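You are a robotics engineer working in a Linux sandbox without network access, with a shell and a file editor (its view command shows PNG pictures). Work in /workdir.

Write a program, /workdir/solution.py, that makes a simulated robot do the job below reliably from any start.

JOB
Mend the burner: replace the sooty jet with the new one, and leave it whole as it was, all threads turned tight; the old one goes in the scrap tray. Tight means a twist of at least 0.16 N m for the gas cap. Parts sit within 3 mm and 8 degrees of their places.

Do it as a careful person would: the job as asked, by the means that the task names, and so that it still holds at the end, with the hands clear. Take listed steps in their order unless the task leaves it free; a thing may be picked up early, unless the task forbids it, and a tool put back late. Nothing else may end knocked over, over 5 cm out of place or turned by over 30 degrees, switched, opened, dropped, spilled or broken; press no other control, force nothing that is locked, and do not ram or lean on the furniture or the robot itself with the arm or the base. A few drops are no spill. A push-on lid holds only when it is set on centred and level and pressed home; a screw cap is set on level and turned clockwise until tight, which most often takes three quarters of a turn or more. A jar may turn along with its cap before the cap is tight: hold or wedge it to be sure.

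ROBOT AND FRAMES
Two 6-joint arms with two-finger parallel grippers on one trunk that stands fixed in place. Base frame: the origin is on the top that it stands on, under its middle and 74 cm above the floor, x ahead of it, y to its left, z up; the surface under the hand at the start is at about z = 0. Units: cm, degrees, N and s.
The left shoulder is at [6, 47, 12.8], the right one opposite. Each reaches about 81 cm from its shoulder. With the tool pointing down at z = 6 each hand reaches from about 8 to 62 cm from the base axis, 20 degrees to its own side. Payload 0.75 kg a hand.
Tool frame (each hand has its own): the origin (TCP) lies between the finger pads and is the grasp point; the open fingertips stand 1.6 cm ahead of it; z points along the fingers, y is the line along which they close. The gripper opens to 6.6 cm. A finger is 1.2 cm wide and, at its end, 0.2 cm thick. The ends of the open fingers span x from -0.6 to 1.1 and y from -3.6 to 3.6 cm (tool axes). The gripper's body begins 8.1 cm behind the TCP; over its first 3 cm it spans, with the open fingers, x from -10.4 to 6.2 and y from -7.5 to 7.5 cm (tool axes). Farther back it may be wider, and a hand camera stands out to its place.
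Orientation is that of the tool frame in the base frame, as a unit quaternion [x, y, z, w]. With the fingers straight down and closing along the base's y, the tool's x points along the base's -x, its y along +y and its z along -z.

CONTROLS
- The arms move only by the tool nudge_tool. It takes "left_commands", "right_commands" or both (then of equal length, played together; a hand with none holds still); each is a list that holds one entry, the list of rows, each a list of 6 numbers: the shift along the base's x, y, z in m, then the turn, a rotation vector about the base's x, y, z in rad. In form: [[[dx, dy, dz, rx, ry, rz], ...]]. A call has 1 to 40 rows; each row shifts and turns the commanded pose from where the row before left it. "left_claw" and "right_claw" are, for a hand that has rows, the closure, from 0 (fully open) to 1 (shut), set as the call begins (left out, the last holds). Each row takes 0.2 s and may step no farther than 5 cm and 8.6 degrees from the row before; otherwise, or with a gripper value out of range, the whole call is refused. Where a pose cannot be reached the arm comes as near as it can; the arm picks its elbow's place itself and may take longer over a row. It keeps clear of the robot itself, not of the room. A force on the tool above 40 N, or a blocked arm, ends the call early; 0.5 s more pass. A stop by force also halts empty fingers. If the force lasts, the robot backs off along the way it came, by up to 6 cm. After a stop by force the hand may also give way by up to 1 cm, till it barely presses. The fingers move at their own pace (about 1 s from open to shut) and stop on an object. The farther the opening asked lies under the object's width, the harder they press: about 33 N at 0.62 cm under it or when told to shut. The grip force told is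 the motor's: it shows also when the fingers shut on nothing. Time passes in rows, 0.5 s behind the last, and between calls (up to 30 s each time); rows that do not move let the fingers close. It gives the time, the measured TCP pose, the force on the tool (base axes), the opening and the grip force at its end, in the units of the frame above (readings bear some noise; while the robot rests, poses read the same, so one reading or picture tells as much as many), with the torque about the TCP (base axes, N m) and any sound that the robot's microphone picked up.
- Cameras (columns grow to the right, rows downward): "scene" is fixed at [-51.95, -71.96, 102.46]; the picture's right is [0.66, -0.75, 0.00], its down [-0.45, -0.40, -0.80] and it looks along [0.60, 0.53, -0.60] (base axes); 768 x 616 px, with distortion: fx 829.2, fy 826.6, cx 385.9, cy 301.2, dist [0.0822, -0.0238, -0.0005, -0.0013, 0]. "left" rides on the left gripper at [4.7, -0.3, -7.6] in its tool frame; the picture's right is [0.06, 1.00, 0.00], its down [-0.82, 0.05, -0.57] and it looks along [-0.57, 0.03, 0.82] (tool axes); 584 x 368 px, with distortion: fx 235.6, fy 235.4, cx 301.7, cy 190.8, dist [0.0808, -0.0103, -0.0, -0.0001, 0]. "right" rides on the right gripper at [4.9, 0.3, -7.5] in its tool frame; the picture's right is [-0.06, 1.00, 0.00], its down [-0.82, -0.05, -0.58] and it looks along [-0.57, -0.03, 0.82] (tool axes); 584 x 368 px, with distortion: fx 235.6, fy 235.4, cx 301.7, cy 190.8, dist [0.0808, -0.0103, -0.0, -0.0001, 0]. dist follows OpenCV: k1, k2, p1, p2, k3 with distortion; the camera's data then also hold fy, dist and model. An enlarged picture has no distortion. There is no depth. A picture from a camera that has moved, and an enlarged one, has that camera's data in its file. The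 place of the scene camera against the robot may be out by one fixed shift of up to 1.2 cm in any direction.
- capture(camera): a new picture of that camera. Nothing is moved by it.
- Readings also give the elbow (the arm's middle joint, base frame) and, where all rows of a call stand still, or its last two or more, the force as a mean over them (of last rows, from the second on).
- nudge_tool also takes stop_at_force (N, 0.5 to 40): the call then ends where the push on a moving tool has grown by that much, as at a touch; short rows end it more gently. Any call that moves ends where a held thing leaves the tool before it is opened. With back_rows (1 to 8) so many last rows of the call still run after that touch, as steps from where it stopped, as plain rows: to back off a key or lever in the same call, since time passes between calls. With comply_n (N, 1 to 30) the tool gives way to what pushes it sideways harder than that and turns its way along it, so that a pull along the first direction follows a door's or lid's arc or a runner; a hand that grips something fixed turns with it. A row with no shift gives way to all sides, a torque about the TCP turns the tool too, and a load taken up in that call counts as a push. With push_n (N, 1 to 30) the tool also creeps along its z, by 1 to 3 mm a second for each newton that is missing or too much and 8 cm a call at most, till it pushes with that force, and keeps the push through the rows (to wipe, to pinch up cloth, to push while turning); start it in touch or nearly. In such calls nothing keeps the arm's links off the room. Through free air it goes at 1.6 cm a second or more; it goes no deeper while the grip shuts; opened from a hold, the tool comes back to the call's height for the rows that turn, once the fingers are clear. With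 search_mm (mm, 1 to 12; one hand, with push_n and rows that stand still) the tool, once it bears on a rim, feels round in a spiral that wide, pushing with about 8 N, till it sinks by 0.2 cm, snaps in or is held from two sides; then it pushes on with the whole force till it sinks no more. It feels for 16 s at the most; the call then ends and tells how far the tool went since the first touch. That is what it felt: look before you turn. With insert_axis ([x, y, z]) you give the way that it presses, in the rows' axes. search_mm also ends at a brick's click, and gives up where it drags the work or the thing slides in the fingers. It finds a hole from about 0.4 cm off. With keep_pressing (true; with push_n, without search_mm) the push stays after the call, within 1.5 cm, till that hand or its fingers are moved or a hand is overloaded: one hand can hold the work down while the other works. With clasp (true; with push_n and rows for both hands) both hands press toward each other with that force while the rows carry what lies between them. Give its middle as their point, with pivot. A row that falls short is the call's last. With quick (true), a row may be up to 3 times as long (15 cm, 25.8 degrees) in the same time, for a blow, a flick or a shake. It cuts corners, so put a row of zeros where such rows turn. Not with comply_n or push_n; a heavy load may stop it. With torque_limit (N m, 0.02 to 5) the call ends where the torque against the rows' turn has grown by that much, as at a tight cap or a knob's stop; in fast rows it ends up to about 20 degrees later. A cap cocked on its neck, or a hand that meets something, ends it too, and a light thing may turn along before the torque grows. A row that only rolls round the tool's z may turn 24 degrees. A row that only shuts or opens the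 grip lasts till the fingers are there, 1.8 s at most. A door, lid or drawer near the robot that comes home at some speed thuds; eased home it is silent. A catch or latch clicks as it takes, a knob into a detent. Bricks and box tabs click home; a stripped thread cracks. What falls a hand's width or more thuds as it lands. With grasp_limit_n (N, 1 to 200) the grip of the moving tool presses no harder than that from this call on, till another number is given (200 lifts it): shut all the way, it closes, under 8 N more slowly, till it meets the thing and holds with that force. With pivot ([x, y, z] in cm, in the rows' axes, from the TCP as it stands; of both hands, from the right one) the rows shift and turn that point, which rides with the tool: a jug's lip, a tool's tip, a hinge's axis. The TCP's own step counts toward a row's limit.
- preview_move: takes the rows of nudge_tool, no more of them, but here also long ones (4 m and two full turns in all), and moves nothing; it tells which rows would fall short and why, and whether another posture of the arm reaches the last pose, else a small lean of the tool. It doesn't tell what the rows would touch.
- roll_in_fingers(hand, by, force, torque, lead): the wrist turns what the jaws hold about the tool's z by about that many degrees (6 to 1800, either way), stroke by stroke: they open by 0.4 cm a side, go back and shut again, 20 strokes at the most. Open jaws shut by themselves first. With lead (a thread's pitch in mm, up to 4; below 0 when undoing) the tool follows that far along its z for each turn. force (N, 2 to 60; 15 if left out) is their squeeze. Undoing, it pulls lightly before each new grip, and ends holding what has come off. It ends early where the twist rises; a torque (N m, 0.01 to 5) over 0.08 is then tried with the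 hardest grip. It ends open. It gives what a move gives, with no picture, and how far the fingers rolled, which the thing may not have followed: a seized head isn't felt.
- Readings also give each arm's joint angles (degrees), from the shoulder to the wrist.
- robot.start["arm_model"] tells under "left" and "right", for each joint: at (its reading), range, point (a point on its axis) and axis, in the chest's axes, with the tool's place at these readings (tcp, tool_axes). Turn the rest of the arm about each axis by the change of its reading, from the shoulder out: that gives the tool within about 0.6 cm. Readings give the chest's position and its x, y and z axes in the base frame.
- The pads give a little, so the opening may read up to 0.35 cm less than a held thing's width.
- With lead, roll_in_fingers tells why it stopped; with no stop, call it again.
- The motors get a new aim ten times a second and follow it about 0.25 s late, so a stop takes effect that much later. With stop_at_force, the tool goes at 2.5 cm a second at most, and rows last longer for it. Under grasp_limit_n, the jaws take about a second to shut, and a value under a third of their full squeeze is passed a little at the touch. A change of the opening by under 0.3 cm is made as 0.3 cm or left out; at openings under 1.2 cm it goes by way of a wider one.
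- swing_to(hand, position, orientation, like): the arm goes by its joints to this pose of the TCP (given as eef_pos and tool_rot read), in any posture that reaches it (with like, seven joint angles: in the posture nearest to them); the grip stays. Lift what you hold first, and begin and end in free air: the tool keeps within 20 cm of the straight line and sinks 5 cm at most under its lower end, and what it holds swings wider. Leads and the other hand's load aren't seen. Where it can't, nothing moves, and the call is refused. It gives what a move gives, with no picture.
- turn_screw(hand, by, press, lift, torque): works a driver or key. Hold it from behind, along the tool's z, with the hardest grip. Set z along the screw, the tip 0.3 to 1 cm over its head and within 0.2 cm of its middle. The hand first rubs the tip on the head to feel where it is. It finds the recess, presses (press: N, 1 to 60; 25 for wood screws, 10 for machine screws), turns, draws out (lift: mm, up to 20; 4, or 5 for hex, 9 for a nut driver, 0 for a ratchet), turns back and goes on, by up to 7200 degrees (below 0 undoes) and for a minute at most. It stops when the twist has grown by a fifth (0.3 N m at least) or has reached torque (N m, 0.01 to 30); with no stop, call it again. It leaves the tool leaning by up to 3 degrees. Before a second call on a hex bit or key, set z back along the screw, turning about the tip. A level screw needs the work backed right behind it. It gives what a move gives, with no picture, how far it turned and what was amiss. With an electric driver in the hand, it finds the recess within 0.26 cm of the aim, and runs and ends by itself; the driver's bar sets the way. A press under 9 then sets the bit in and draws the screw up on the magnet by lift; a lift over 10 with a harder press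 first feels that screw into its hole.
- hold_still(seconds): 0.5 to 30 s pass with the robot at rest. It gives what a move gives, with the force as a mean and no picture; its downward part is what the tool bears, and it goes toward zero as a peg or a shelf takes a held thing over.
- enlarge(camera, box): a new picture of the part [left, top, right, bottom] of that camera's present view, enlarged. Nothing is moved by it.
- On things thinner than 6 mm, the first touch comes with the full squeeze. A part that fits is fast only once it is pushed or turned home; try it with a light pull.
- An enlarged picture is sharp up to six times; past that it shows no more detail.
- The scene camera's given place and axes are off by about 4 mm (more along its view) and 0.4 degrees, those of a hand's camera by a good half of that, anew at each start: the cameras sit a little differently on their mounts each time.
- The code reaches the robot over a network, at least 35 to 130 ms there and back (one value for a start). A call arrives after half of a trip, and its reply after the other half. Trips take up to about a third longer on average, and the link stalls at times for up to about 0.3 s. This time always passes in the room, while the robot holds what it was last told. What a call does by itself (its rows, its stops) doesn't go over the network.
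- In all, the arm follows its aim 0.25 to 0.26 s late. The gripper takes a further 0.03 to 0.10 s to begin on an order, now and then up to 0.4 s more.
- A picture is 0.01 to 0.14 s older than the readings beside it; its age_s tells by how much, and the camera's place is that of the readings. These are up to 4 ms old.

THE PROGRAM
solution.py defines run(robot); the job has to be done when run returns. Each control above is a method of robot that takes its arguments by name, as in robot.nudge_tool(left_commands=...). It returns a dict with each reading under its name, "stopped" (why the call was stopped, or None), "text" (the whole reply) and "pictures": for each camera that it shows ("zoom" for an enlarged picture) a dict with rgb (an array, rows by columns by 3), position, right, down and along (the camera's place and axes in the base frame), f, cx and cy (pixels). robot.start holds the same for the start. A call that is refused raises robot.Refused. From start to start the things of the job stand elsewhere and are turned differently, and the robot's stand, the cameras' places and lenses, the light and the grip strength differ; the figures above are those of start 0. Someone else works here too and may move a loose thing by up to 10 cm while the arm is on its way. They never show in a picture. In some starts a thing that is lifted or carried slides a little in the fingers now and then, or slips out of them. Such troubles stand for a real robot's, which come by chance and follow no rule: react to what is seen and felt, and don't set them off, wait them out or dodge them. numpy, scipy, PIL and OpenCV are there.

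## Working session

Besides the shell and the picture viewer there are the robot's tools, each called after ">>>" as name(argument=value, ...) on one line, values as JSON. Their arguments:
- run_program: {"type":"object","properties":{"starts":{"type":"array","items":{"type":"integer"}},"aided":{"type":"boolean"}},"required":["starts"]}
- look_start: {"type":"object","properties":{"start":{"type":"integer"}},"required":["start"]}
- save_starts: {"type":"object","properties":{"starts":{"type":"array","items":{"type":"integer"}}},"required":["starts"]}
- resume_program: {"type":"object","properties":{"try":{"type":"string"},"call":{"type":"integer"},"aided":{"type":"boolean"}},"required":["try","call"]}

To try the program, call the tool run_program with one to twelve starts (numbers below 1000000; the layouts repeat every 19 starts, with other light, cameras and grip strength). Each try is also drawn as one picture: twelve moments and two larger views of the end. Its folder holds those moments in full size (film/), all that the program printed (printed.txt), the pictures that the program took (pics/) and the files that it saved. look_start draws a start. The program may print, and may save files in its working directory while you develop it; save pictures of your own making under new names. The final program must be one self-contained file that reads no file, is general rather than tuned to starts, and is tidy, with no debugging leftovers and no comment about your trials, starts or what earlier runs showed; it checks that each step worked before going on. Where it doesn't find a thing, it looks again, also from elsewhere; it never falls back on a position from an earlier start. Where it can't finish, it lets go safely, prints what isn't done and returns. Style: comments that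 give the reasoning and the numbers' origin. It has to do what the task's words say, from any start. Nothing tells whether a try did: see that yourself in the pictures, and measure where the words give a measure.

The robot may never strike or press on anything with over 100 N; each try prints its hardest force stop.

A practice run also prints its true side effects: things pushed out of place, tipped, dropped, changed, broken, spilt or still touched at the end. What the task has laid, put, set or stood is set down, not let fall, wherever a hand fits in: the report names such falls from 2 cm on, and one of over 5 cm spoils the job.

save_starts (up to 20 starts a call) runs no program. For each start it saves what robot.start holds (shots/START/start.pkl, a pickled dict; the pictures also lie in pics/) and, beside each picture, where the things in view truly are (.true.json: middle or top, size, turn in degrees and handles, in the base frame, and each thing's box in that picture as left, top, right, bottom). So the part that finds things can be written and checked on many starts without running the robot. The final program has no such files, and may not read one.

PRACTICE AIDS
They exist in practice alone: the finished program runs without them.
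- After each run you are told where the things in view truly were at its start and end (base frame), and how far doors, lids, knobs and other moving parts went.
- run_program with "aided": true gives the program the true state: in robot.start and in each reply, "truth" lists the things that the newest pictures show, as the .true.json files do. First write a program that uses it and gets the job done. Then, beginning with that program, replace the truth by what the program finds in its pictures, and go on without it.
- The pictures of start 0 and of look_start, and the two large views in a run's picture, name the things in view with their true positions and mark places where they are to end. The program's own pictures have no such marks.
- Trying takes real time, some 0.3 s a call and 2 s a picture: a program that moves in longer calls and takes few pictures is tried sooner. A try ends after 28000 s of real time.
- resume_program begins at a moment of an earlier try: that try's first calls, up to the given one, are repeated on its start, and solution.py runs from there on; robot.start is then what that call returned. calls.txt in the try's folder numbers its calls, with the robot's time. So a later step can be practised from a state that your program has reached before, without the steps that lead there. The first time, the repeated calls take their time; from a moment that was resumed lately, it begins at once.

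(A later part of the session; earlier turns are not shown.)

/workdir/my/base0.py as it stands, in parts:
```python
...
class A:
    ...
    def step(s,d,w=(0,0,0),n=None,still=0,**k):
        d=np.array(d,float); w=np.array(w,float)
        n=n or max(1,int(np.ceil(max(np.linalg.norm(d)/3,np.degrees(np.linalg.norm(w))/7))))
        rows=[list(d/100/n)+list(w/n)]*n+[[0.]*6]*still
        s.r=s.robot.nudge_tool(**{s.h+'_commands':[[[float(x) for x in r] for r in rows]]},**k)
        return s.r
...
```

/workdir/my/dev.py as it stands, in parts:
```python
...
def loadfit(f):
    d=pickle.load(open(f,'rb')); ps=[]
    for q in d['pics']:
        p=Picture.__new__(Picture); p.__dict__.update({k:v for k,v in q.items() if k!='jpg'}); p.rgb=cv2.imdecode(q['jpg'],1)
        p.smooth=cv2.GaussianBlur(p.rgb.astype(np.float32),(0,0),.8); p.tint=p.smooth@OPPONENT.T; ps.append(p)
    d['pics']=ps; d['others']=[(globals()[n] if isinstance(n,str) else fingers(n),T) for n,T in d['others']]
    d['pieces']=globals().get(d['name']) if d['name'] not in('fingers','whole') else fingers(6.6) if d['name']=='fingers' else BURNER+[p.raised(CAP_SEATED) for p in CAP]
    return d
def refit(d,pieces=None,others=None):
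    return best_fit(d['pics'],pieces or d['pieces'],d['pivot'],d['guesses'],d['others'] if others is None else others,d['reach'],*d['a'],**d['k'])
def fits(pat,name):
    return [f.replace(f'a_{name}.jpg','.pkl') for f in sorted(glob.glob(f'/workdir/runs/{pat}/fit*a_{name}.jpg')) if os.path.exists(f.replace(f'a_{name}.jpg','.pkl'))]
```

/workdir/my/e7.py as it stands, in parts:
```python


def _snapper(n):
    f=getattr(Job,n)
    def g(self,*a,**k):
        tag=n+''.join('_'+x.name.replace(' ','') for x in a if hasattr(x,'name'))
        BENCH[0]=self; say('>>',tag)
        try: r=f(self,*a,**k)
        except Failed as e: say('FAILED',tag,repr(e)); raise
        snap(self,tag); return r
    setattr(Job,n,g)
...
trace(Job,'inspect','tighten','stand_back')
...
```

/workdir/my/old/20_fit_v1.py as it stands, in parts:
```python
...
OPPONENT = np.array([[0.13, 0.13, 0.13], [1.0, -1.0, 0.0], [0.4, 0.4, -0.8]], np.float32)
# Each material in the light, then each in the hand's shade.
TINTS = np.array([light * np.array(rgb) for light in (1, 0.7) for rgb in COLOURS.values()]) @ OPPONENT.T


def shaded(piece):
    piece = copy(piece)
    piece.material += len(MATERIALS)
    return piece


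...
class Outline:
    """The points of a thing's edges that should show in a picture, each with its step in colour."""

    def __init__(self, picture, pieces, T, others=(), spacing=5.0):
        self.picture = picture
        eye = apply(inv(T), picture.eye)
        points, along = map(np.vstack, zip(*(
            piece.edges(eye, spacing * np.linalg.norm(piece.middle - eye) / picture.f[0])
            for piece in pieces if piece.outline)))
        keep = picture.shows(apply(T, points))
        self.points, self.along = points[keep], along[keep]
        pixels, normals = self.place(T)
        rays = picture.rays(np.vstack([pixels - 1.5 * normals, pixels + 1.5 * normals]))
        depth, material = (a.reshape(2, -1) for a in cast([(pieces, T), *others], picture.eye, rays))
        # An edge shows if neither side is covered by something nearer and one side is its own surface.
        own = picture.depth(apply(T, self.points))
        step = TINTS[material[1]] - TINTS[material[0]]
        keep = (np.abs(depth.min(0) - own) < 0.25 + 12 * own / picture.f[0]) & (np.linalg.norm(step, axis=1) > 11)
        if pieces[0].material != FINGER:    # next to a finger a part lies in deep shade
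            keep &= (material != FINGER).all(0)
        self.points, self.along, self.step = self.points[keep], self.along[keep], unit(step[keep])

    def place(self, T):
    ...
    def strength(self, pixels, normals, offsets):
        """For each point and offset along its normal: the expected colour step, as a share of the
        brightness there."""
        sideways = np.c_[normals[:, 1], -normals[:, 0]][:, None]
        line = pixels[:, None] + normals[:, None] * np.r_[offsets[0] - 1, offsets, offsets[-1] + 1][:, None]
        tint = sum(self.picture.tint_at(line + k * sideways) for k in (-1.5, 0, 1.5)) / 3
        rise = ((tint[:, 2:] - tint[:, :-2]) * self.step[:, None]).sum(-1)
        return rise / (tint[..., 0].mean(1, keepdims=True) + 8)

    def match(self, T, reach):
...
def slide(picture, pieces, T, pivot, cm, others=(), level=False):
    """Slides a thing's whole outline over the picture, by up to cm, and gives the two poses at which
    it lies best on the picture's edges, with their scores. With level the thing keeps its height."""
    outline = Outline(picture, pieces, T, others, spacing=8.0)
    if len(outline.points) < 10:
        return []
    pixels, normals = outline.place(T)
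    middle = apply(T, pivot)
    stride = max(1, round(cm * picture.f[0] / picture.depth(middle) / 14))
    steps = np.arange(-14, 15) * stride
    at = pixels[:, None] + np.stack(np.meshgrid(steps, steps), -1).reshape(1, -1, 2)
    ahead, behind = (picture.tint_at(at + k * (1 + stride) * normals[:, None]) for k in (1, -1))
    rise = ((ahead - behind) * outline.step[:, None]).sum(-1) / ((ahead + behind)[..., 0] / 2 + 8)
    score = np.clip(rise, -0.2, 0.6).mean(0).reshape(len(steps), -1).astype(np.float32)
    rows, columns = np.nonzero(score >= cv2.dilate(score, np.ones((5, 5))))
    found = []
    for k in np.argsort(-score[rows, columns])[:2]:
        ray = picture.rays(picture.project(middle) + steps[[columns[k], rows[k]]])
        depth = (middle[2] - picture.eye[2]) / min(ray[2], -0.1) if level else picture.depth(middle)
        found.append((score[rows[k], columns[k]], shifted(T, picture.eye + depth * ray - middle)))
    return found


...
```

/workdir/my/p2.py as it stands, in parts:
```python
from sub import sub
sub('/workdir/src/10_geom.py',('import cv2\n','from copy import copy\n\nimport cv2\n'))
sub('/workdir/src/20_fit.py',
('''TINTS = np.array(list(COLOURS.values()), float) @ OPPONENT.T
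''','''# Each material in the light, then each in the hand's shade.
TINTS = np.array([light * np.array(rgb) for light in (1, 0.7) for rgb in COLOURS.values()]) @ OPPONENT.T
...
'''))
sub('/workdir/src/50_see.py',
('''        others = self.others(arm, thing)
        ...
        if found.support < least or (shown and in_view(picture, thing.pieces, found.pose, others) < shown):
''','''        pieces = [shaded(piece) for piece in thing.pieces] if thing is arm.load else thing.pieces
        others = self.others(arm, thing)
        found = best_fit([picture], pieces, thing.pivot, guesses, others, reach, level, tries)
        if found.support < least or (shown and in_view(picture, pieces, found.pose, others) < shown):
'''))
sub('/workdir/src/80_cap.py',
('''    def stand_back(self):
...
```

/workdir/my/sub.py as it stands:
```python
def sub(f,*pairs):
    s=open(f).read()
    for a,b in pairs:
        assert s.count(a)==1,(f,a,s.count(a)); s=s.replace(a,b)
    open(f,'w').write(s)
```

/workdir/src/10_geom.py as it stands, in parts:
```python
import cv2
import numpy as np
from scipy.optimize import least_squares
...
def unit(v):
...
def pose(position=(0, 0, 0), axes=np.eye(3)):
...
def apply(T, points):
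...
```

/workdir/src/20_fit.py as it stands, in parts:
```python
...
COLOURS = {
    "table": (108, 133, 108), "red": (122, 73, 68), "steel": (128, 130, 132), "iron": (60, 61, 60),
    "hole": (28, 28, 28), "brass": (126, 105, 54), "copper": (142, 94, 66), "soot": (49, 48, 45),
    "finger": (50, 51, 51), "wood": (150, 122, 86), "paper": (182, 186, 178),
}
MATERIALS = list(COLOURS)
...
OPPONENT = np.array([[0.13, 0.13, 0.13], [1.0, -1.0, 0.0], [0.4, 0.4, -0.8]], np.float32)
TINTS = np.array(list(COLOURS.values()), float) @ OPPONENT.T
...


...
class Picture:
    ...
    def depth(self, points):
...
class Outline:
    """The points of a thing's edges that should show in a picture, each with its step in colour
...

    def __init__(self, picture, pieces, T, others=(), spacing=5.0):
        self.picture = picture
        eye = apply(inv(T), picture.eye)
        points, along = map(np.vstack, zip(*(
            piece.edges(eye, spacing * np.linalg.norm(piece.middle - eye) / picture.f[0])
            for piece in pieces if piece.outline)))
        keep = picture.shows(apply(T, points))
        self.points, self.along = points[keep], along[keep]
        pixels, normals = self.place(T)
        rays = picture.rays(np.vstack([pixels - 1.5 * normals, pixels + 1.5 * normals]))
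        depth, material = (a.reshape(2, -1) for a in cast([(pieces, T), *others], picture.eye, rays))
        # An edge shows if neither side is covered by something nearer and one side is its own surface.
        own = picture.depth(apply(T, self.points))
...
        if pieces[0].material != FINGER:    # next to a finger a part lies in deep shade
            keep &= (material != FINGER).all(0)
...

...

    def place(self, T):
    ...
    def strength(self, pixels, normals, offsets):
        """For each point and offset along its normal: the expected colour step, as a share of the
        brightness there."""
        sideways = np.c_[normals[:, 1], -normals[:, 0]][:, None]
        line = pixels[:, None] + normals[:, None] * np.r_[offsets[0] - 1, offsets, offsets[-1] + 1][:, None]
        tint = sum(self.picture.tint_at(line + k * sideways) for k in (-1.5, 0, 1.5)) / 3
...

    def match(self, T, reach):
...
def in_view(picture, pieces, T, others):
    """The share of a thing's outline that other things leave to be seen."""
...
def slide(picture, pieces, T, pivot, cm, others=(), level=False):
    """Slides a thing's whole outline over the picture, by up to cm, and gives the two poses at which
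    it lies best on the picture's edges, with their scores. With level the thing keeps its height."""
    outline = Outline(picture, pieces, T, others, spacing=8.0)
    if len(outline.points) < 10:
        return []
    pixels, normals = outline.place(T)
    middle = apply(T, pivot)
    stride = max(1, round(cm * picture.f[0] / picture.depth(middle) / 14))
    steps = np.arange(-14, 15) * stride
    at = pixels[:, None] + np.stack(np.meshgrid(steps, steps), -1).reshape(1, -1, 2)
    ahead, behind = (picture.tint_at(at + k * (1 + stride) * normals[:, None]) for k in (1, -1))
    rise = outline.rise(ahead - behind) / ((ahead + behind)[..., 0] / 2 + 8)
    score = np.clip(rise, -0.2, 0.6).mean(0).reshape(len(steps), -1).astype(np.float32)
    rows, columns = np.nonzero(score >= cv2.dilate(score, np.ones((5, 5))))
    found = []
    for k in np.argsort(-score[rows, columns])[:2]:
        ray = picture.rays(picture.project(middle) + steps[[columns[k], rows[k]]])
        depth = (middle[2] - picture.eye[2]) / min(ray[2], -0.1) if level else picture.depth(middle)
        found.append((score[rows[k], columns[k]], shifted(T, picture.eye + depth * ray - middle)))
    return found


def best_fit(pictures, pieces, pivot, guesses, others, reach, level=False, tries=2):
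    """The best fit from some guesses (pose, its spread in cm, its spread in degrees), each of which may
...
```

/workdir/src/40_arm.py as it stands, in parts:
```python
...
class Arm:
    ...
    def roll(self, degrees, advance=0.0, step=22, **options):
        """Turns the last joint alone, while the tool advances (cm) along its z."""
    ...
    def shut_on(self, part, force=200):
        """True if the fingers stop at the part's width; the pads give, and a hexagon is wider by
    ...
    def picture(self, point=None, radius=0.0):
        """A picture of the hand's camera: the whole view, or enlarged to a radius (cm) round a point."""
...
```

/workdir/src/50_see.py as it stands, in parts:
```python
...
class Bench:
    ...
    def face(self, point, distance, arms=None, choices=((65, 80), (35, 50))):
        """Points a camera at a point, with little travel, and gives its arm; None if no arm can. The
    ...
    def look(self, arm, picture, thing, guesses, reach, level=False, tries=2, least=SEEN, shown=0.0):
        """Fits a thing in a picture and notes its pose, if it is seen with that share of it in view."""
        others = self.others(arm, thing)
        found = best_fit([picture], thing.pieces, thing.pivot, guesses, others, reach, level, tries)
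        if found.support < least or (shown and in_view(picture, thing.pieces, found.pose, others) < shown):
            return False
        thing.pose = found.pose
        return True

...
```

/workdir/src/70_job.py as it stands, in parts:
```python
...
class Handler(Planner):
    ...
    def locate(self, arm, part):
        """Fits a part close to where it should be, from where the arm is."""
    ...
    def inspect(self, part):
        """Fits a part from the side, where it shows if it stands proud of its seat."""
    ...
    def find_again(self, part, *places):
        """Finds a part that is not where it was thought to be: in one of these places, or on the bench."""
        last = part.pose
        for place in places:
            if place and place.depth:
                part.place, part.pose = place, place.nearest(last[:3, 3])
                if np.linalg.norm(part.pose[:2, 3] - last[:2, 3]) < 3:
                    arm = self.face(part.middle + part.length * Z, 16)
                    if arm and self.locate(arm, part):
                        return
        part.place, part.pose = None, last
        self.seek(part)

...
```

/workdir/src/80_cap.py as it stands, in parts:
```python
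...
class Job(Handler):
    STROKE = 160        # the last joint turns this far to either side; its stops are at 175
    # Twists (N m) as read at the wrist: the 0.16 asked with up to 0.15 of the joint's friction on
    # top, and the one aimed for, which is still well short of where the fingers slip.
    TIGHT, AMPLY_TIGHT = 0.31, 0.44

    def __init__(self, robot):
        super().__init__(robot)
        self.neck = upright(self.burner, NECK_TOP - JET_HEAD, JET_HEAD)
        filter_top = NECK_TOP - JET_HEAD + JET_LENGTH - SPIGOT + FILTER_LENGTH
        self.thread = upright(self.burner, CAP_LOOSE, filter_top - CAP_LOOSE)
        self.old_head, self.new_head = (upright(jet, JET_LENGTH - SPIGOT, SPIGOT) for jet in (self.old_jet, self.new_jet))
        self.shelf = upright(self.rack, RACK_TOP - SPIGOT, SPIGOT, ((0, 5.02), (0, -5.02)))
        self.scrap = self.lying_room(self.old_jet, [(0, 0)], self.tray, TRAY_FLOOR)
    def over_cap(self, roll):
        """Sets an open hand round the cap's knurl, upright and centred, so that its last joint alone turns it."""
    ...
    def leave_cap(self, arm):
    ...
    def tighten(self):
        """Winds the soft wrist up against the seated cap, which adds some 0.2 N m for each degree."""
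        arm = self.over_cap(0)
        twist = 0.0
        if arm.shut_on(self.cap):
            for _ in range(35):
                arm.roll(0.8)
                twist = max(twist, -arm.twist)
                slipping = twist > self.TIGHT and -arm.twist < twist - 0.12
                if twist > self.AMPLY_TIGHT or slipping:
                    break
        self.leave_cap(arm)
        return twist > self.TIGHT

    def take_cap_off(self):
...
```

```bash
cd /workdir/my && export OMP_NUM_THREADS=1 && cp ../src/20_fit.py old/20_fit_v1.py && cat > p3.py <<'E'
from sub import sub
sub('/workdir/src/10_geom.py',('from copy import copy\n\nimport cv2\n','import cv2\n'))
sub('/workdir/src/20_fit.py',
('''# Each material in the light, then each in the hand's shade.
TINTS = np.array([light * np.array(rgb) for light in (1, 0.7) for rgb in COLOURS.values()]) @ OPPONENT.T


def shaded(piece):
    piece = copy(piece)
    piece.material += len(MATERIALS)
    return piece
''','''TINTS = np.array(list(COLOURS.values()), float) @ OPPONENT.T
SHADE = 0.6     # of its light is left to a surface that is turned away or lies under the hand
'''),
('''each with its step in colour."""''','''each with its step in colour
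    for the thing in the light and in shade."""'''),
('''        step = TINTS[material[1]] - TINTS[material[0]]
        keep = (np.abs(depth.min(0) - own) < 0.25 + 12 * own / picture.f[0]) & (np.linalg.norm(step, axis=1) > 11)
''','''        tints = TINTS[material]
        dimmed = tints * np.where(depth == depth.min(0), SHADE, 1)[..., None]
        steps = np.stack([tints[1] - tints[0], dimmed[1] - dimmed[0]], 1)
        keep = (np.abs(depth.min(0) - own) < 0.25 + 12 * own / picture.f[0]) & (np.linalg.norm(steps[:, 0], axis=1) > 11)
'''),
('''        self.points, self.along, self.step = self.points[keep], self.along[keep], unit(step[keep])
''','''        self.points, self.along, self.steps = self.points[keep], self.along[keep], unit(steps[keep])

    def rise(self, changes):
        """How much of each point's changes in tint goes the expected way."""
        return (changes @ self.steps.swapaxes(1, 2)).max(-1)
'''),
('''        rise = ((tint[:, 2:] - tint[:, :-2]) * self.step[:, None]).sum(-1)
        return rise / (tint[..., 0].mean(1, keepdims=True) + 8)
''','''        return self.rise(tint[:, 2:] - tint[:, :-2]) / (tint[..., 0].mean(1, keepdims=True) + 8)
'''),
('''((ahead - behind) * outline.step[:, None]).sum(-1) /''','''outline.rise(ahead - behind) /'''))
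sub('/workdir/src/50_see.py',
('''        pieces = [shaded(piece) for piece in thing.pieces] if thing is arm.load else thing.pieces
        others = self.others(arm, thing)
        found = best_fit([picture], pieces, thing.pivot, guesses, others, reach, level, tries)
        if found.support < least or (shown and in_view(picture, pieces, found.pose, others) < shown):
''','''        others = self.others(arm, thing)
        found = best_fit([picture], thing.pieces, thing.pivot, guesses, others, reach, level, tries)
        if found.support < least or (shown and in_view(picture, thing.pieces, found.pose, others) < shown):
'''))
E
python3 p3.py; cat > t31.py <<'E'
from dev import *
pat=sys.argv[1]
for name in sys.argv[2:] or ('FILTER','CAP','OLD_JET','NEW_JET','RACK','TRAY','BURNER','whole','fingers'):
  rows=[]
  for f in fits(pat,name):
    d=loadfit(f); r=refit(d); pv=d['pivot']
    rows.append((d['support'],r.support,np.linalg.norm(apply(r.pose,pv)-apply(d['pose'],pv)),f[14:]))
  rows.sort(); good=[r for r in rows if r[0]>=.8]
  print(name,len(rows),'good: old',np.percentile([r[0] for r in good],[0,10,50]),'new',np.percentile([r[1] for r in good],[0,10,50]),'moved',np.percentile([r[2] for r in good],[50,90,100]))
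  print('   ',*[f'{a:.2f}>{b:.2f}({c:.2f},{f[4:].replace("start","").replace("/fit",":")[:-4]})' for a,b,c,f in rows if a<.8])
E
python3 t31.py '020*'
```

```text
FILTER 51 good: old [0.837 0.861 0.962] new [0.871 0.924 0.982] moved [0.002 0.015 0.023]
    0.18>0.21(0.17,7:049) 0.21>0.20(0.42,7:040) 0.21>0.21(0.00,7:051) 0.25>0.27(1.04,7:048) 0.26>0.27(0.15,7:046) 0.27>0.29(0.01,7:042) 0.27>0.27(0.06,7:044) 0.29>0.27(0.01,7:050) 0.30>0.31(0.00,7:041) 0.30>0.30(0.00,7:047) 0.42>0.39(0.05,7:045) 0.53>0.89(0.01,7:037) 0.60>0.94(0.01,7:039) 0.77>0.88(0.08,8:057)
CAP 43 good: old [0.873 0.931 0.983] new [0.871 0.956 0.983] moved [0.002 0.013 0.034]
   
OLD_JET 26 good: old [0.862 0.922 0.984] new [0.892 0.924 0.986] moved [0.    0.001 0.029]
    0.72>0.74(0.02,5:034)
NEW_JET 45 good: old [0.829 0.906 0.975] new [0.829 0.92  0.974] moved [0.002 0.006 0.02 ]
    0.49>0.51(0.02,0:019) 0.69>0.90(0.19,6:061) 0.74>0.74(0.00,0:041) 0.76>0.88(0.01,6:064) 0.77>0.77(0.00,0:042)
RACK 62 good: old [0.822 0.905 0.96 ] new [0.822 0.905 0.96 ] moved [0.001 0.007 0.008]
    0.06>0.06(0.00,6:027) 0.07>0.07(0.07,7:015) 0.08>0.10(0.09,7:016) 0.11>0.11(0.02,6:028) 0.11>0.13(0.01,6:026) 0.16>0.20(0.39,6:025) 0.18>0.14(7.59,7:020) 0.18>0.17(0.20,7:019) 0.28>0.28(0.00,6:016) 0.28>0.28(0.00,6:015) 0.28>0.28(0.00,7:013) 0.29>0.29(0.00,7:014) 0.29>0.29(0.00,8:018) 0.29>0.29(0.00,8:019) 0.29>0.30(0.00,0:014) 0.29>0.30(0.00,0:015) 0.29>0.29(0.00,5:016) 0.29>0.29(0.00,5:017) 0.30>0.31(0.03,0:013) 0.30>0.31(0.03,0:012) 0.30>0.30(0.01,6:018) 0.30>0.30(0.01,6:017) 0.30>0.30(0.00,7:017) 0.30>0.30(0.00,7:018) 0.30>0.31(0.00,8:017) 0.30>0.31(0.00,8:016) 0.33>0.33(0.00,5:014) 0.33>0.33(0.00,5:015) 0.35>0.34(0.00,6:022) 0.35>0.34(0.00,6:021) 0.40>0.40(0.00,7:022) 0.40>0.40(0.00,7:021) 0.44>0.44(0.00,6:024) 0.44>0.44(0.00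,6:023) 0.49>0.49(0.01,6:019) 0.49>0.49(0.01,6:020) 0.50>0.50(0.02,0:016) 0.50>0.50(0.02,0:017)
TRAY 18 good: old [0.845 0.899 0.953] new [0.845 0.904 0.958] moved [0.    0.001 0.001]
    0.29>0.26(4.15,0:022) 0.34>0.31(0.98,0:021) 0.72>0.70(0.05,5:067) 0.76>0.73(0.05,4:065)
BURNER 101 good: old [0.854 0.909 0.956] new [0.853 0.909 0.956] moved [0.001 0.003 0.008]
    0.24>0.25(0.04,5:001) 0.24>0.25(0.07,4:003) 0.26>0.26(0.00,4:001) 0.26>0.26(0.12,8:001) 0.26>0.31(4.46,4:002) 0.29>0.29(0.03,8:003) 0.29>0.30(0.29,4:004) 0.30>0.33(7.37,5:002) 0.30>0.30(0.01,6:001) 0.31>0.31(0.06,8:002) 0.33>0.33(0.01,8:004) 0.34>0.34(4.26,6:002) 0.71>0.71(0.01,7:001) 0.73>0.73(0.00,0:001) 0.74>0.74(0.00,5:003) 0.75>0.75(0.00,4:005) 0.77>0.79(0.00,6:003) 0.80>0.81(0.01,8:005)
whole 48 good: old [0.802 0.84  0.922] new [0.81  0.846 0.925] moved [0.002 0.007 0.013]
    0.75>0.79(0.03,7:005)
fingers 14 good: old [0.888 0.938 0.991] new [0.892 0.939 0.994] moved [0.    0.015 0.017]
    0.68>0.74(0.00,7:007) 0.76>0.77(0.00,6:009)
```

```bash
cd /workdir/my && export OMP_NUM_THREADS=1 && cat > p4.py <<'E'
from sub import sub
sub('/workdir/src/80_cap.py',
('''    # Twists (N m) as read at the wrist: the 0.16 asked with up to 0.15 of the joint's friction on
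    # top, and the one aimed for, which is still well short of where the fingers slip.
    TIGHT, AMPLY_TIGHT = 0.31, 0.44
''','''    # Twists (N m) as read at the wrist. TIGHT is the 0.16 asked, plus 0.06 for the joint's friction
    # and 0.03 for noise. AMPLY_TIGHT is aimed for; a weak grip slips a little short of it.
    TIGHT, AMPLY_TIGHT = 0.25, 0.42
'''),
('''        """Winds the soft wrist up against the seated cap, which adds some 0.2 N m for each degree."""
        arm = self.over_cap(0)
        twist = 0.0
        if arm.shut_on(self.cap):
            for _ in range(35):
                arm.roll(0.8)
                twist = max(twist, -arm.twist)
                slipping = twist > self.TIGHT and -arm.twist < twist - 0.12
                if twist > self.AMPLY_TIGHT or slipping:
                    break
        self.leave_cap(arm)
        return twist > self.TIGHT
''','''        """Turns the seated cap on in steps so small that the soft wrist adds 0.16 N m at most with
        each. True if it has borne the twist asked, as the mean of three readings."""
        arm = self.over_cap(0)
        twists, borne = [0.0, 0.0], 0.0
        if arm.shut_on(self.cap):
            for _ in range(40):
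                arm.roll(0.8)
                twists.append(-arm.twist)
                borne = max(borne, np.mean(twists[-3:]))
                if borne > self.TIGHT and not borne - 0.1 < twists[-1] < self.AMPLY_TIGHT:
                    break
        self.leave_cap(arm)
        return borne > self.TIGHT
'''))
sub('/workdir/src/70_job.py',
('''                if np.linalg.norm(part.pose[:2, 3] - last[:2, 3]) < 3:
                    arm = self.face(part.middle + part.length * Z, 16)
                    if arm and self.locate(arm, part):
                        return
''','''                if np.linalg.norm(part.pose[:2, 3] - last[:2, 3]) < 3 and self.inspect(part):
                    return
'''))
E
python3 p4.py; cd ..; my/build.sh my/dbg.py src/90_run.py my/e7.py; du -sh runs; df -h . | tail -1
```

```text
1729 solution.py
1.1G	runs
/dev/vda        252G  2.6G   79G   4% /
```

>>> run_program(starts=[7,11,13,14,15,16,17,18], aided=true)

```text
start 7: the program ran to its end; ended at 603 s after 291 calls; force stops 0; side effects: none; picture: runs/021_start7/film.png
truly, at the start (base frame, cm): new jet middle [23.8, -16.6, 0.6], turned -12.0 degrees; gas cap middle [22.0, -3.0, 15.8], turned -90.0 degrees; scrap tray top [22.0, 33.0, 0.4], turned -90.0 degrees; leaflet middle [50.3, -7.2, 13.3], turned -80.0 degrees; scrap tray middle [22.0, 33.0, 1.4], turned -90.0 degrees
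truly, at the end (base frame, cm): gas cap middle [22.0, -3.0, 15.8], turned 37.0 degrees; sooty jet middle [21.8, 33.4, 1.0], turned -101.0 degrees; scrap tray top [22.0, 33.0, 0.4], turned -90.0 degrees; scrap tray middle [22.0, 33.0, 1.4], turned -90.0 degrees; ball valve lever middle [63.3, -57.0, 4.8], turned to 0.0 degrees (shut 90.0, open 0.0)
truly, parts that move: ball valve lever turns from 90 (shut) to 0 (open) degrees: 0 at the start, 0 to 0 on the way, 0 at the end
The burner is mended, and the sooty jet lies in the scrap tray.

start 11: the program ran to its end; ended at 517 s after 271 calls; force stops 0; side effects: none; picture: runs/021_start11/film.png
truly, at the start (base frame, cm): new jet middle [16.9, 0.9, 0.6], turned 80.0 degrees; gas cap middle [27.0, 2.0, 15.8], turned -90.0 degrees; scrap tray top [27.0, 38.0, 0.4], turned -90.0 degrees; scrap tray middle [27.0, 38.0, 1.4], turned -90.0 degrees
truly, at the end (base frame, cm): gas cap middle [27.0, 2.0, 15.8], turned 69.0 degrees; sooty jet middle [27.4, 38.1, 1.0], turned 173.0 degrees; scrap tray top [27.0, 38.0, 0.4], turned -90.0 degrees; scrap tray middle [27.0, 38.0, 1.4], turned -90.0 degrees
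truly, parts that move: ball valve lever turns from 90 (shut) to 0 (open) degrees: 0 at the start, 0 to 0 on the way, 0 at the end
The burner is mended, and the sooty jet lies in the scrap tray.

start 13: the program ran to its end; ended at 568 s after 280 calls; force stops 0; side effects: none; picture: runs/021_start13/film.png
truly, at the start (base frame, cm): new jet middle [15.6, -13.1, 0.6], turned 36.0 degrees; gas cap middle [22.0, -3.0, 15.8], turned -90.0 degrees; scrap tray top [22.0, 33.0, 0.4], turned -90.0 degrees; leaflet middle [49.3, -6.4, 13.3], turned -107.0 degrees; scrap tray middle [22.0, 33.0, 1.4], turned -90.0 degrees; ball valve lever middle [63.2, -57.0, 4.8], turned to 0.0 degrees (shut 90.0, open 0.0)
truly, at the end (base frame, cm): gas cap middle [22.0, -3.0, 15.8], turned -18.0 degrees; sooty jet middle [21.9, 32.5, 1.0], turned -176.0 degrees; scrap tray top [22.0, 33.0, 0.4], turned -90.0 degrees; scrap tray middle [22.0, 33.0, 1.4], turned -90.0 degrees; ball valve lever middle [63.2, -57.0, 4.8], turned to 0.0 degrees (shut 90.0, open 0.0)
truly, parts that move: ball valve lever turns from 90 (shut) to 0 (open) degrees: 0 at the start, 0 to 0 on the way, 0 at the end
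The burner is mended, and the sooty jet lies in the scrap tray.

start 14: the program ran to its end; ended at 472 s after 249 calls; force stops 0; side effects: none; picture: runs/021_start14/film.png
truly, at the start (base frame, cm): new jet middle [14.3, -26.1, 0.6], turned -65.0 degrees; gas cap middle [22.0, -3.0, 15.8], turned -90.0 degrees; scrap tray top [22.0, 33.0, 0.4], turned -90.0 degrees; scrap tray middle [22.0, 33.0, 1.4], turned -90.0 degrees; leaflet middle [59.4, -14.1, 13.3], turned -81.0 degrees
truly, at the end (base frame, cm): gas cap middle [22.0, -3.0, 15.8], turned -16.0 degrees; sooty jet middle [21.9, 32.5, 1.0], turned -175.0 degrees; scrap tray top [22.0, 33.0, 0.4], turned -90.0 degrees; scrap tray middle [22.0, 33.0, 1.4], turned -90.0 degrees; ball valve lever middle [63.3, -57.0, 4.8], turned to 0.0 degrees (shut 90.0, open 0.0)
truly, parts that move: ball valve lever turns from 90 (shut) to 0 (open) degrees: 0 at the start, 0 to 0 on the way, 0 at the end
The burner is mended, and the sooty jet lies in the scrap tray.

start 15: the program ran to its end; ended at 592 s after 290 calls; force stops 0; side effects: none; picture: runs/021_start15/film.png
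truly, at the start (base frame, cm): new jet middle [12.3, -28.3, 0.6], turned -144.0 degrees; gas cap middle [22.0, -13.0, 15.8], turned -90.0 degrees; scrap tray top [22.0, 23.0, 0.4], turned -90.0 degrees; leaflet middle [51.8, -21.8, 13.3], turned -102.0 degrees; scrap tray middle [22.0, 23.0, 1.4], turned -90.0 degrees
truly, at the end (base frame, cm): gas cap middle [22.0, -13.0, 15.8], turned 44.0 degrees; sooty jet middle [21.5, 23.0, 1.0], turned 96.0 degrees; scrap tray top [22.0, 23.0, 0.4], turned -90.0 degrees; scrap tray middle [22.0, 23.0, 1.4], turned -90.0 degrees; leaflet middle [51.8, -21.8, 13.3], turned -102.0 degrees
The burner is mended, and the sooty jet lies in the scrap tray.

start 16: the program ran to its end; ended at 519 s after 281 calls; force stops 0; side effects: none; picture: runs/021_start16/film.png
truly, at the start (base frame, cm): new jet middle [34.3, -9.0, 0.6], turned -150.0 degrees; gas cap middle [22.0, -8.0, 15.8], turned -90.0 degrees; scrap tray top [22.0, 28.0, 0.4], turned -90.0 degrees; scrap tray middle [22.0, 28.0, 1.4], turned -90.0 degrees; leaflet middle [61.4, -6.3, 13.3], turned -98.0 degrees
truly, at the end (base frame, cm): gas cap middle [22.0, -8.0, 15.8], turned 70.0 degrees; sooty jet middle [21.5, 28.0, 1.0], turned 96.0 degrees; scrap tray top [22.0, 28.0, 0.4], turned -90.0 degrees; scrap tray middle [22.0, 28.0, 1.4], turned -90.0 degrees
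truly, parts that move: ball valve lever turns from 90 (shut) to 0 (open) degrees: 0 at the start, 0 to 0 on the way, 0 at the end
The burner is mended, and the sooty jet lies in the scrap tray.

start 17: the program ran to its end; ended at 538 s after 277 calls; force stops 0; side effects: none; picture: runs/021_start17/film.png
truly, at the start (base frame, cm): new jet middle [32.5, -28.0, 0.6], turned 160.0 degrees; gas cap middle [27.0, -8.0, 15.8], turned -90.0 degrees; scrap tray top [27.0, 28.0, 0.4], turned -90.0 degrees; scrap tray middle [27.0, 28.0, 1.4], turned -90.0 degrees
truly, at the end (base frame, cm): gas cap middle [27.0, -8.0, 15.8], turned 44.0 degrees; sooty jet middle [26.6, 28.1, 1.0], turned 96.0 degrees; scrap tray top [27.0, 28.0, 0.4], turned -90.0 degrees; scrap tray middle [27.0, 28.0, 1.4], turned -90.0 degrees
The burner is mended, and the sooty jet lies in the scrap tray.

start 18: the program ran to its end; ended at 559 s after 282 calls; force stops 0; side effects: none; picture: runs/021_start18/film.png
truly, at the start (base frame, cm): new jet middle [11.6, -27.2, 0.6], turned -87.0 degrees; gas cap middle [22.0, 2.0, 15.8], turned -90.0 degrees; scrap tray top [22.0, 38.0, 0.4], turned -90.0 degrees; leaflet middle [50.0, -0.2, 13.3], turned -76.0 degrees; scrap tray middle [22.0, 38.0, 1.4], turned -90.0 degrees
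truly, at the end (base frame, cm): gas cap middle [22.0, 2.0, 15.8], turned 59.0 degrees; sooty jet middle [21.9, 37.5, 1.0], turned -176.0 degrees; scrap tray top [22.0, 38.0, 0.4], turned -90.0 degrees; scrap tray middle [22.0, 38.0, 1.4], turned -90.0 degrees; ball valve lever middle [63.2, -52.0, 4.8], turned to 0.0 degrees (shut 90.0, open 0.0)
truly, parts that move: ball valve lever turns from 90 (shut) to 0 (open) degrees: 0 at the start, 0 to 0 on the way, 0 at the end
The burner is mended, and the sooty jet lies in the scrap tray.
```

```bash
cd /workdir && python3 my/sum.py runs/021_start* | grep -v "seek scrap tray" | cut -c1-175
```

```text
===== runs/021_start11
  88.5 #57 SNAP survey
 253.0 #133   grasp left slant -70 spread 0.65 lean 18 side 15 [-79.  20. 107.  13.  39.  12.] 
 318.9 #168   fit48 NEW_JET sup 0.73 at [26.96  2.17 12.86] moved [-0.05 -0.22  0.05]
 330.4 #172     nudge r 2 {'push_n': 6, 'search_mm': 3, } F [0. 0. 1.] Tz 0.06 op 1.4 STOP  2 : it sank and bears again, or is held from two sides the right tool went since th
 331.8 #173     hold_ r 0 {'seconds': 0.8} F [-1. -0.  0.] Tz 0.05 op 1.4 
 466.1 #229     nudge l 40 {'torque_limit': 0.1} F [ 4. -8.  5.] Tz -0.18 op 3.08 STOP  31 : the torque grew by the amount asked
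   tighten Tz 0.16 0.21 0.18 0.17 0.2 0.25 0.2 0.18 0.22 0.24 0.32 0.29 0.3 0.28 0.3 0.34 0.32 0.33 0.32 0.37 0.34 0.26 0.29 0.06
   cap yaw 85.0@16.4 123.0@16.2 124.0@16.2 170.0@16.1 -150.0@16.0 -110.0@15.8 -109.0@15.8 82.0@15.8 81.0@15.8 80.0@15.8 79.0@15.8 78.0@15.8 77.0@15.8 76.0@15.8 75.0@15.8 74.0@
===== runs/021_start13
  93.8 #53 SNAP survey
 292.2 #139   grasp right slant -80 spread 1.40 lean 2 side 0 [  71.   15.  113.    2.   54. -144.] 
 506.1 #233     nudge r 40 {'torque_limit': 0.1} F [-0.  1.  1.] Tz -0.23 op 3.08 STOP  38 : the torque grew by the amount asked
   tighten Tz 0.13 0.23 0.25 0.23 0.26 0.28 0.24 0.31 0.28 0.33 0.31 0.31 0.33 0.3 0.36 0.34 0.33 0.37 0.33 0.36 0.38 0.4 0.36 0.41 0.35 0.4 0.47
   cap yaw 42.0@16.4 80.0@16.3 82.0@16.3 122.0@16.1 125.0@16.1 166.0@16.0 167.0@16.0 -153.0@15.9 -151.0@15.9 1.0@15.8 0.0@15.8 -1.0@15.8 -2.0@15.8 -3.0@15.8 -4.0@15.8 -5.0@15.
===== runs/021_start14
  82.2 #49 SNAP survey
 351.4 #189     nudge r 2 {'push_n': 6, 'search_mm': 3, } F [ -4. -10.  -7.] Tz -0.06 op 3.06 STOP  2 : it sank and bears again, or is held from two sides the right tool went 
 352.8 #190     hold_ r 0 {'seconds': 0.8} F [-4. -9. -6.] Tz -0.04 op 3.06 
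 433.5 #220     nudge r 40 {'torque_limit': 0.1} F [0. 1. 0.] Tz -0.21 op 3.08 STOP  35 : the torque grew by the amount asked
   tighten Tz 0.25 0.18 0.23 0.19 0.15 0.19 0.13 0.14 0.16 0.13
   cap yaw 1.0@16.4 3.0@16.4 46.0@16.3 46.0@16.2 47.0@16.3 87.0@16.1 89.0@16.1 132.0@16.0 172.0@15.9 173.0@15.9 -14.0@15.8 -13.0@15.8 -14.0@15.8 -15.0@15.8 -16.0@15.8
 468.4 #247   fit65 TRAY sup 0.68 at [22.89 32.42  1.66] moved [-0.71 -2.38  0.16]
===== runs/021_start15
  87.9 #55 SNAP survey
 459.8 #220     nudge r 2 {'push_n': 6, 'search_mm': 3, } F [2. 2. 2.] Tz 0.04 op 3.05 STOP  2 : it sank and bears again, or is held from two sides the right tool went since t
 461.2 #221     hold_ r 0 {'seconds': 0.8} F [2. 2. 2.] Tz 0.01 op 3.05 
 541.0 #250     nudge r 40 {'torque_limit': 0.1} F [0. 0. 0.] Tz -0.19 op 3.08 STOP  27 : the torque grew by the amount asked
   tighten Tz 0.2 0.27 0.24 0.28 0.28 0.28 0.31 0.33 0.3 0.33 0.33 0.32 0.35 0.33 0.36 0.39 0.37 0.32 0.41 0.55
   cap yaw 45.0@16.4 86.0@16.2 85.0@16.2 86.0@16.2 129.0@16.1 130.0@16.1 170.0@16.0 -148.0@15.8 58.0@15.8 57.0@15.8 56.0@15.8 55.0@15.8 54.0@15.8 53.0@15.8 52.0@15.8 51.0@15.8
===== runs/021_start16
  87.7 #52 SNAP survey
 327.7 #176   fit56 CAP sup 0.00 at [ 40.01 -42.12   3.22] moved [0. 0. 0.]
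 327.7 #176 > find_again gas cap
 327.7 #176 > seek gas cap
 443.2 #223     nudge r 40 {'torque_limit': 0.1} F [2. 3. 3.] Tz -0.19 op 3.17 STOP  29 : the torque grew by the amount asked
   tighten Tz 0.11 0.23 0.23 0.25 0.24 0.24 0.27 0.28 0.29 0.27 0.27 0.29 0.26 0.32 0.29 0.33 0.33 0.37 0.3 0.35 0.35 0.38 0.36 0.41 0.41 0.37 0.36 0.35 0.35 0.36 0.38 0.35 0.
   cap yaw 71.0@16.4 72.0@16.4 113.0@16.2 115.0@16.2 159.0@16.1 160.0@16.1 -160.0@16.0 -158.0@16.0 -111.0@15.8 -109.0@15.8 90.0@15.8 89.0@15.8 88.0@15.8 87.0@15.8 86.0@15.8 85
===== runs/021_start17
  79.5 #48 SNAP survey
 223.8 #118   fit32 OLD_JET sup 0.57 at [26.6  28.14  3.77] moved [-0.4   0.03 -0.25]
 237.2 #126   grasp right slant -70 spread 1.40 lean 11 side 0 [ 45.   3. 131. -13.  41.  78.] 
 341.6 #185     nudge r 2 {'push_n': 6, 'search_mm': 3, } F [ 6. 10.  8.] Tz 0.03 op 3.04 STOP  2 : it sank and bears again, or is held from two sides the right tool went sinc
 343.0 #186     hold_ r 0 {'seconds': 0.8} F [ 4. 10.  7.] Tz -0.03 op 3.04 
 379.5 #195     nudge r 2 {'push_n': 6, 'search_mm': 3, } F [ 4. 10.  8.] Tz 0.03 op 3.04 STOP  2 : it sank and bears again, or is held from two sides the right tool went sinc
 380.9 #196     hold_ r 0 {'seconds': 0.8} F [4. 8. 7.] Tz 0.01 op 3.04 
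 478.5 #226     nudge r 40 {'torque_limit': 0.1} F [2. 3. 3.] Tz -0.08 op 3.08 STOP  27 : the torque grew by the amount asked
   tighten Tz 0.19 0.26 0.25 0.26 0.27 0.28 0.3 0.3 0.28 0.33 0.31 0.32 0.31 0.37 0.38 0.36 0.39 0.31 0.35 0.35 0.35 0.37 0.41 0.36 0.41 0.31 0.38 0.33 0.34 0.33 0.34 0.24
   cap yaw 45.0@16.4 86.0@16.2 129.0@16.1 130.0@16.1 170.0@16.0 171.0@16.0 -148.0@15.8 60.0@15.8 59.0@15.8 58.0@15.8 57.0@15.8 56.0@15.8 55.0@15.8 54.0@15.8 53.0@15.8 52.0@15.
===== runs/021_start18
  90.4 #57 SNAP survey
 495.8 #235     nudge l 40 {'torque_limit': 0.1} F [-3. 12. -0.] Tz -0.18 op 3.08 STOP  32 : the torque grew by the amount asked
   tighten Tz 0.21 0.22 0.23 0.23 0.28 0.26 0.24 0.3 0.3 0.29 0.3 0.3 0.32 0.39 0.31 0.37 0.37 0.38 0.36 0.37 0.38 0.34 0.34 0.33 0.41 0.51
   cap yaw 88.0@16.4 127.0@16.2 128.0@16.2 176.0@16.1 -149.0@16.0 -147.0@16.0 -94.0@15.9 -93.0@15.9 77.0@15.8 76.0@15.8 75.0@15.8 74.0@15.8 73.0@15.8 72.0@15.8 71.0@15.8 70.0@
===== runs/021_start7
  41.6 #22   fit7 fingers sup 0.76 at [26.04 27.2  26.37] moved [ 0.09 -0.53 -1.12]
  93.4 #57 SNAP survey
 275.7 #136   fit40 TRAY sup 0.76 at [21.55 33.33  1.51] moved [-0.05  0.08 -0.28]
 435.4 #208     nudge r 2 {'push_n': 6, 'search_mm': 3, } F [-2. -5. -3.] Tz 0.0 op 3.06 STOP  2 : it sank and bears again, or is held from two sides the right tool went since
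 436.8 #209     hold_ r 0 {'seconds': 0.8} F [-2. -3. -2.] Tz -0.01 op 3.06 
 533.8 #242     nudge r 40 {'torque_limit': 0.1} F [-0.  2.  2.] Tz -0.22 op 3.08 STOP  29 : the torque grew by the amount asked
   tighten Tz 0.18 0.18 0.24 0.25 0.25 0.25 0.25 0.28 0.31 0.31 0.3 0.31 0.33 0.31 0.34 0.37 0.38 0.36 0.37 0.38 0.35 0.39 0.35 0.31 0.35 0.44
   cap yaw 32.0@16.4 76.0@16.2 77.0@16.2 116.0@16.1 117.0@16.1 165.0@16.0 166.0@16.0 -154.0@15.8 -155.0@15.8 -154.0@15.8 53.0@15.8 52.0@15.8 51.0@15.8 50.0@15.8 49.0@15.8 48.0
```

```bash
cd /workdir && awk '/> tighten/{f=1} f' runs/021_start14/log.txt | cut -c1-150 | head -40; for s in 11 16 17; do awk '/> tighten/{f=1} f' runs/021_start$s/log.txt | awk '/SNAP put_cap_on/{exit} /truth gas cap/{printf "[%s] ", $(NF-1)} /nudge . 2  F/{for(i=1;i<=NF;i++) if($i=="Tz") printf "%s ", $(i+1)}'; echo; done
```

```text
 439.4 #225 > tighten
 439.4 #225 > over_cap
 442.2 #226     nudge r 9  F [ -9. -19.  -9.] Tz -0.05 op 5.28 
 442.2 #226   travel miss [-0.18 -0.09 -0.25 -0.27  0.26  0.04]
 443.4 #227     nudge r 2 {'right_claw': 0.0} F [-4. -6. -1.] Tz 0.0 op 6.58 
 443.4 #228   fit64 BURNER sup 0.95 at [22.28 -3.74 13.92] moved [-0.03 -0.04  0.04] rot [0.1 0.1 0.1] z [ 0. -0.  1.] 0.2s
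 446.8 #229     nudge r 13  F [1. 5. 6.] Tz -0.02 op 6.58 
 446.8 #229   home_in 0.08 [ 0.05  0.03 -0.05] rot [0.3 0.1 0.2]
 448.4 #230     nudge r 2 {'right_claw': 1.0} F [-3. -5.  2.] Tz -0.04 op 3.12 
 449.3 #231     nudge r 2  F [1. 6. 9.] Tz 0.25 op 3.12 
 450.3 #232     truth gas cap [22.0, -3.0, 15.8] -14.0 0
 450.3 #232     nudge r 2  F [-6. -8.  1.] Tz 0.18 op 3.12 
 451.2 #233     truth gas cap [22.0, -3.0, 15.8] -15.0 0
 451.2 #233     nudge r 2  F [-3. -8. -0.] Tz 0.23 op 3.12 
 452.2 #234     nudge r 2  F [-10. -15.   1.] Tz 0.19 op 3.12 
 453.1 #235     truth gas cap [22.0, -3.0, 15.8] -16.0 0
 453.1 #235     nudge r 2  F [-1.  0.  7.] Tz 0.15 op 3.1 
 454.1 #236     nudge r 2  F [ 1.  6. 10.] Tz 0.19 op 3.1 
 455.1 #237     nudge r 2  F [-3. -6.  2.] Tz 0.13 op 3.08 
 456.0 #238     nudge r 2  F [-2. -6.  2.] Tz 0.14 op 3.08 
 457.0 #239     nudge r 2  F [-3. -6.  2.] Tz 0.16 op 3.08 
 457.9 #240     nudge r 2  F [-4. -6.  2.] Tz 0.13 op 3.06 
 459.3 #241     nudge r 2 {'right_claw': 0.21} F [ -4. -10.  -1.] Tz 0.02 op 5.26 
 461.2 #242     nudge r 7  F [ -8. -19. -10.] Tz -0.08 op 5.26 
 461.2 #242   glide miss [ 0.1  -0.13 -0.16 -0.32 -0.09 -0.29]
 461.2 #242 SNAP put_cap_on
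 461.2 #242 >> check_scrap
 461.2 #242 > seek scrap tray
 461.2 #243 > park right
 465.6 #244     nudge r 17  F [12.  1.  8.] Tz -0.05 op 5.26 
 465.6 #244   travel miss [-0.07 -0.02  0.08 -0.13  0.09 -0.17]
 468.4 #245     nudge l 11  F [ 6. -1.  7.] Tz 0.07 op 3.41 
 468.4 #245   travel miss [-0.01  0.03  0.1  -0.1  -0.39 -0.02]
 468.4 #247   fit65 TRAY sup 0.68 at [22.89 32.42  1.66] moved [-0.71 -2.38  0.16] rot [-0.  -0.1 -0.8] z [-0.  0.  1.] 0.3s
 468.4 #248   fit66 OLD_JET sup 0.96 at [22.81 31.96  1.17] moved [ 0.    0.01 -0.04] rot [-0.1  0.2 -0.3] z [-0.99 -0.07  0.16] 0.1s
 468.4 #248 SNAP check_scrap
 468.4 #248 > stand_back
 468.4 #248 > park left
 471.9 #249     nudge l 11  F [-8. -1. -9.] Tz 0.0 op 3.41 
 471.9 #249   travel miss [ 0.    0.03 -0.09 -0.07  0.1   0.19]
0.16 [81.0] 0.21 [80.0] 0.18 [79.0] 0.17 0.2 [78.0] 0.25 [77.0] 0.2 [76.0] 0.18 0.22 [75.0] 0.24 [74.0] 0.32 0.29 [73.0] 0.3 [72.0] 0.28 0.3 [71.0] 0.34 [70.0] 0.32 0.33 [69.0] 0.32 0.37 0.34 0.26 0.29 0.06 
0.11 0.23 [89.0] 0.23 [88.0] 0.25 0.24 [87.0] 0.24 [86.0] 0.27 [85.0] 0.28 0.29 [84.0] 0.27 [83.0] 0.27 0.29 [82.0] 0.26 [81.0] 0.32 [80.0] 0.29 [79.0] 0.33 0.33 [78.0] 0.37 [77.0] 0.3 0.35 [75.0] 0.35 0.38 [74.0] 0.36 [73.0] 0.41 0.41 [72.0] 0.37 [71.0] 0.36 0.35 [70.0] 0.35 0.36 0.38 0.35 0.38 0.37 0.32 0.28 
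0.19 0.26 [59.0] 0.25 [58.0] 0.26 [57.0] 0.27 [56.0] 0.28 [55.0] 0.3 0.3 [54.0] 0.28 [53.0] 0.33 0.31 [52.0] 0.32 [51.0] 0.31 [50.0] 0.37 [49.0] 0.38 0.36 [48.0] 0.39 [47.0] 0.31 [46.0] 0.35 0.35 [45.0] 0.35 [44.0] 0.37 0.41 0.36 0.41 0.31 0.38 0.33 0.34 0.33 0.34 0.24 
```

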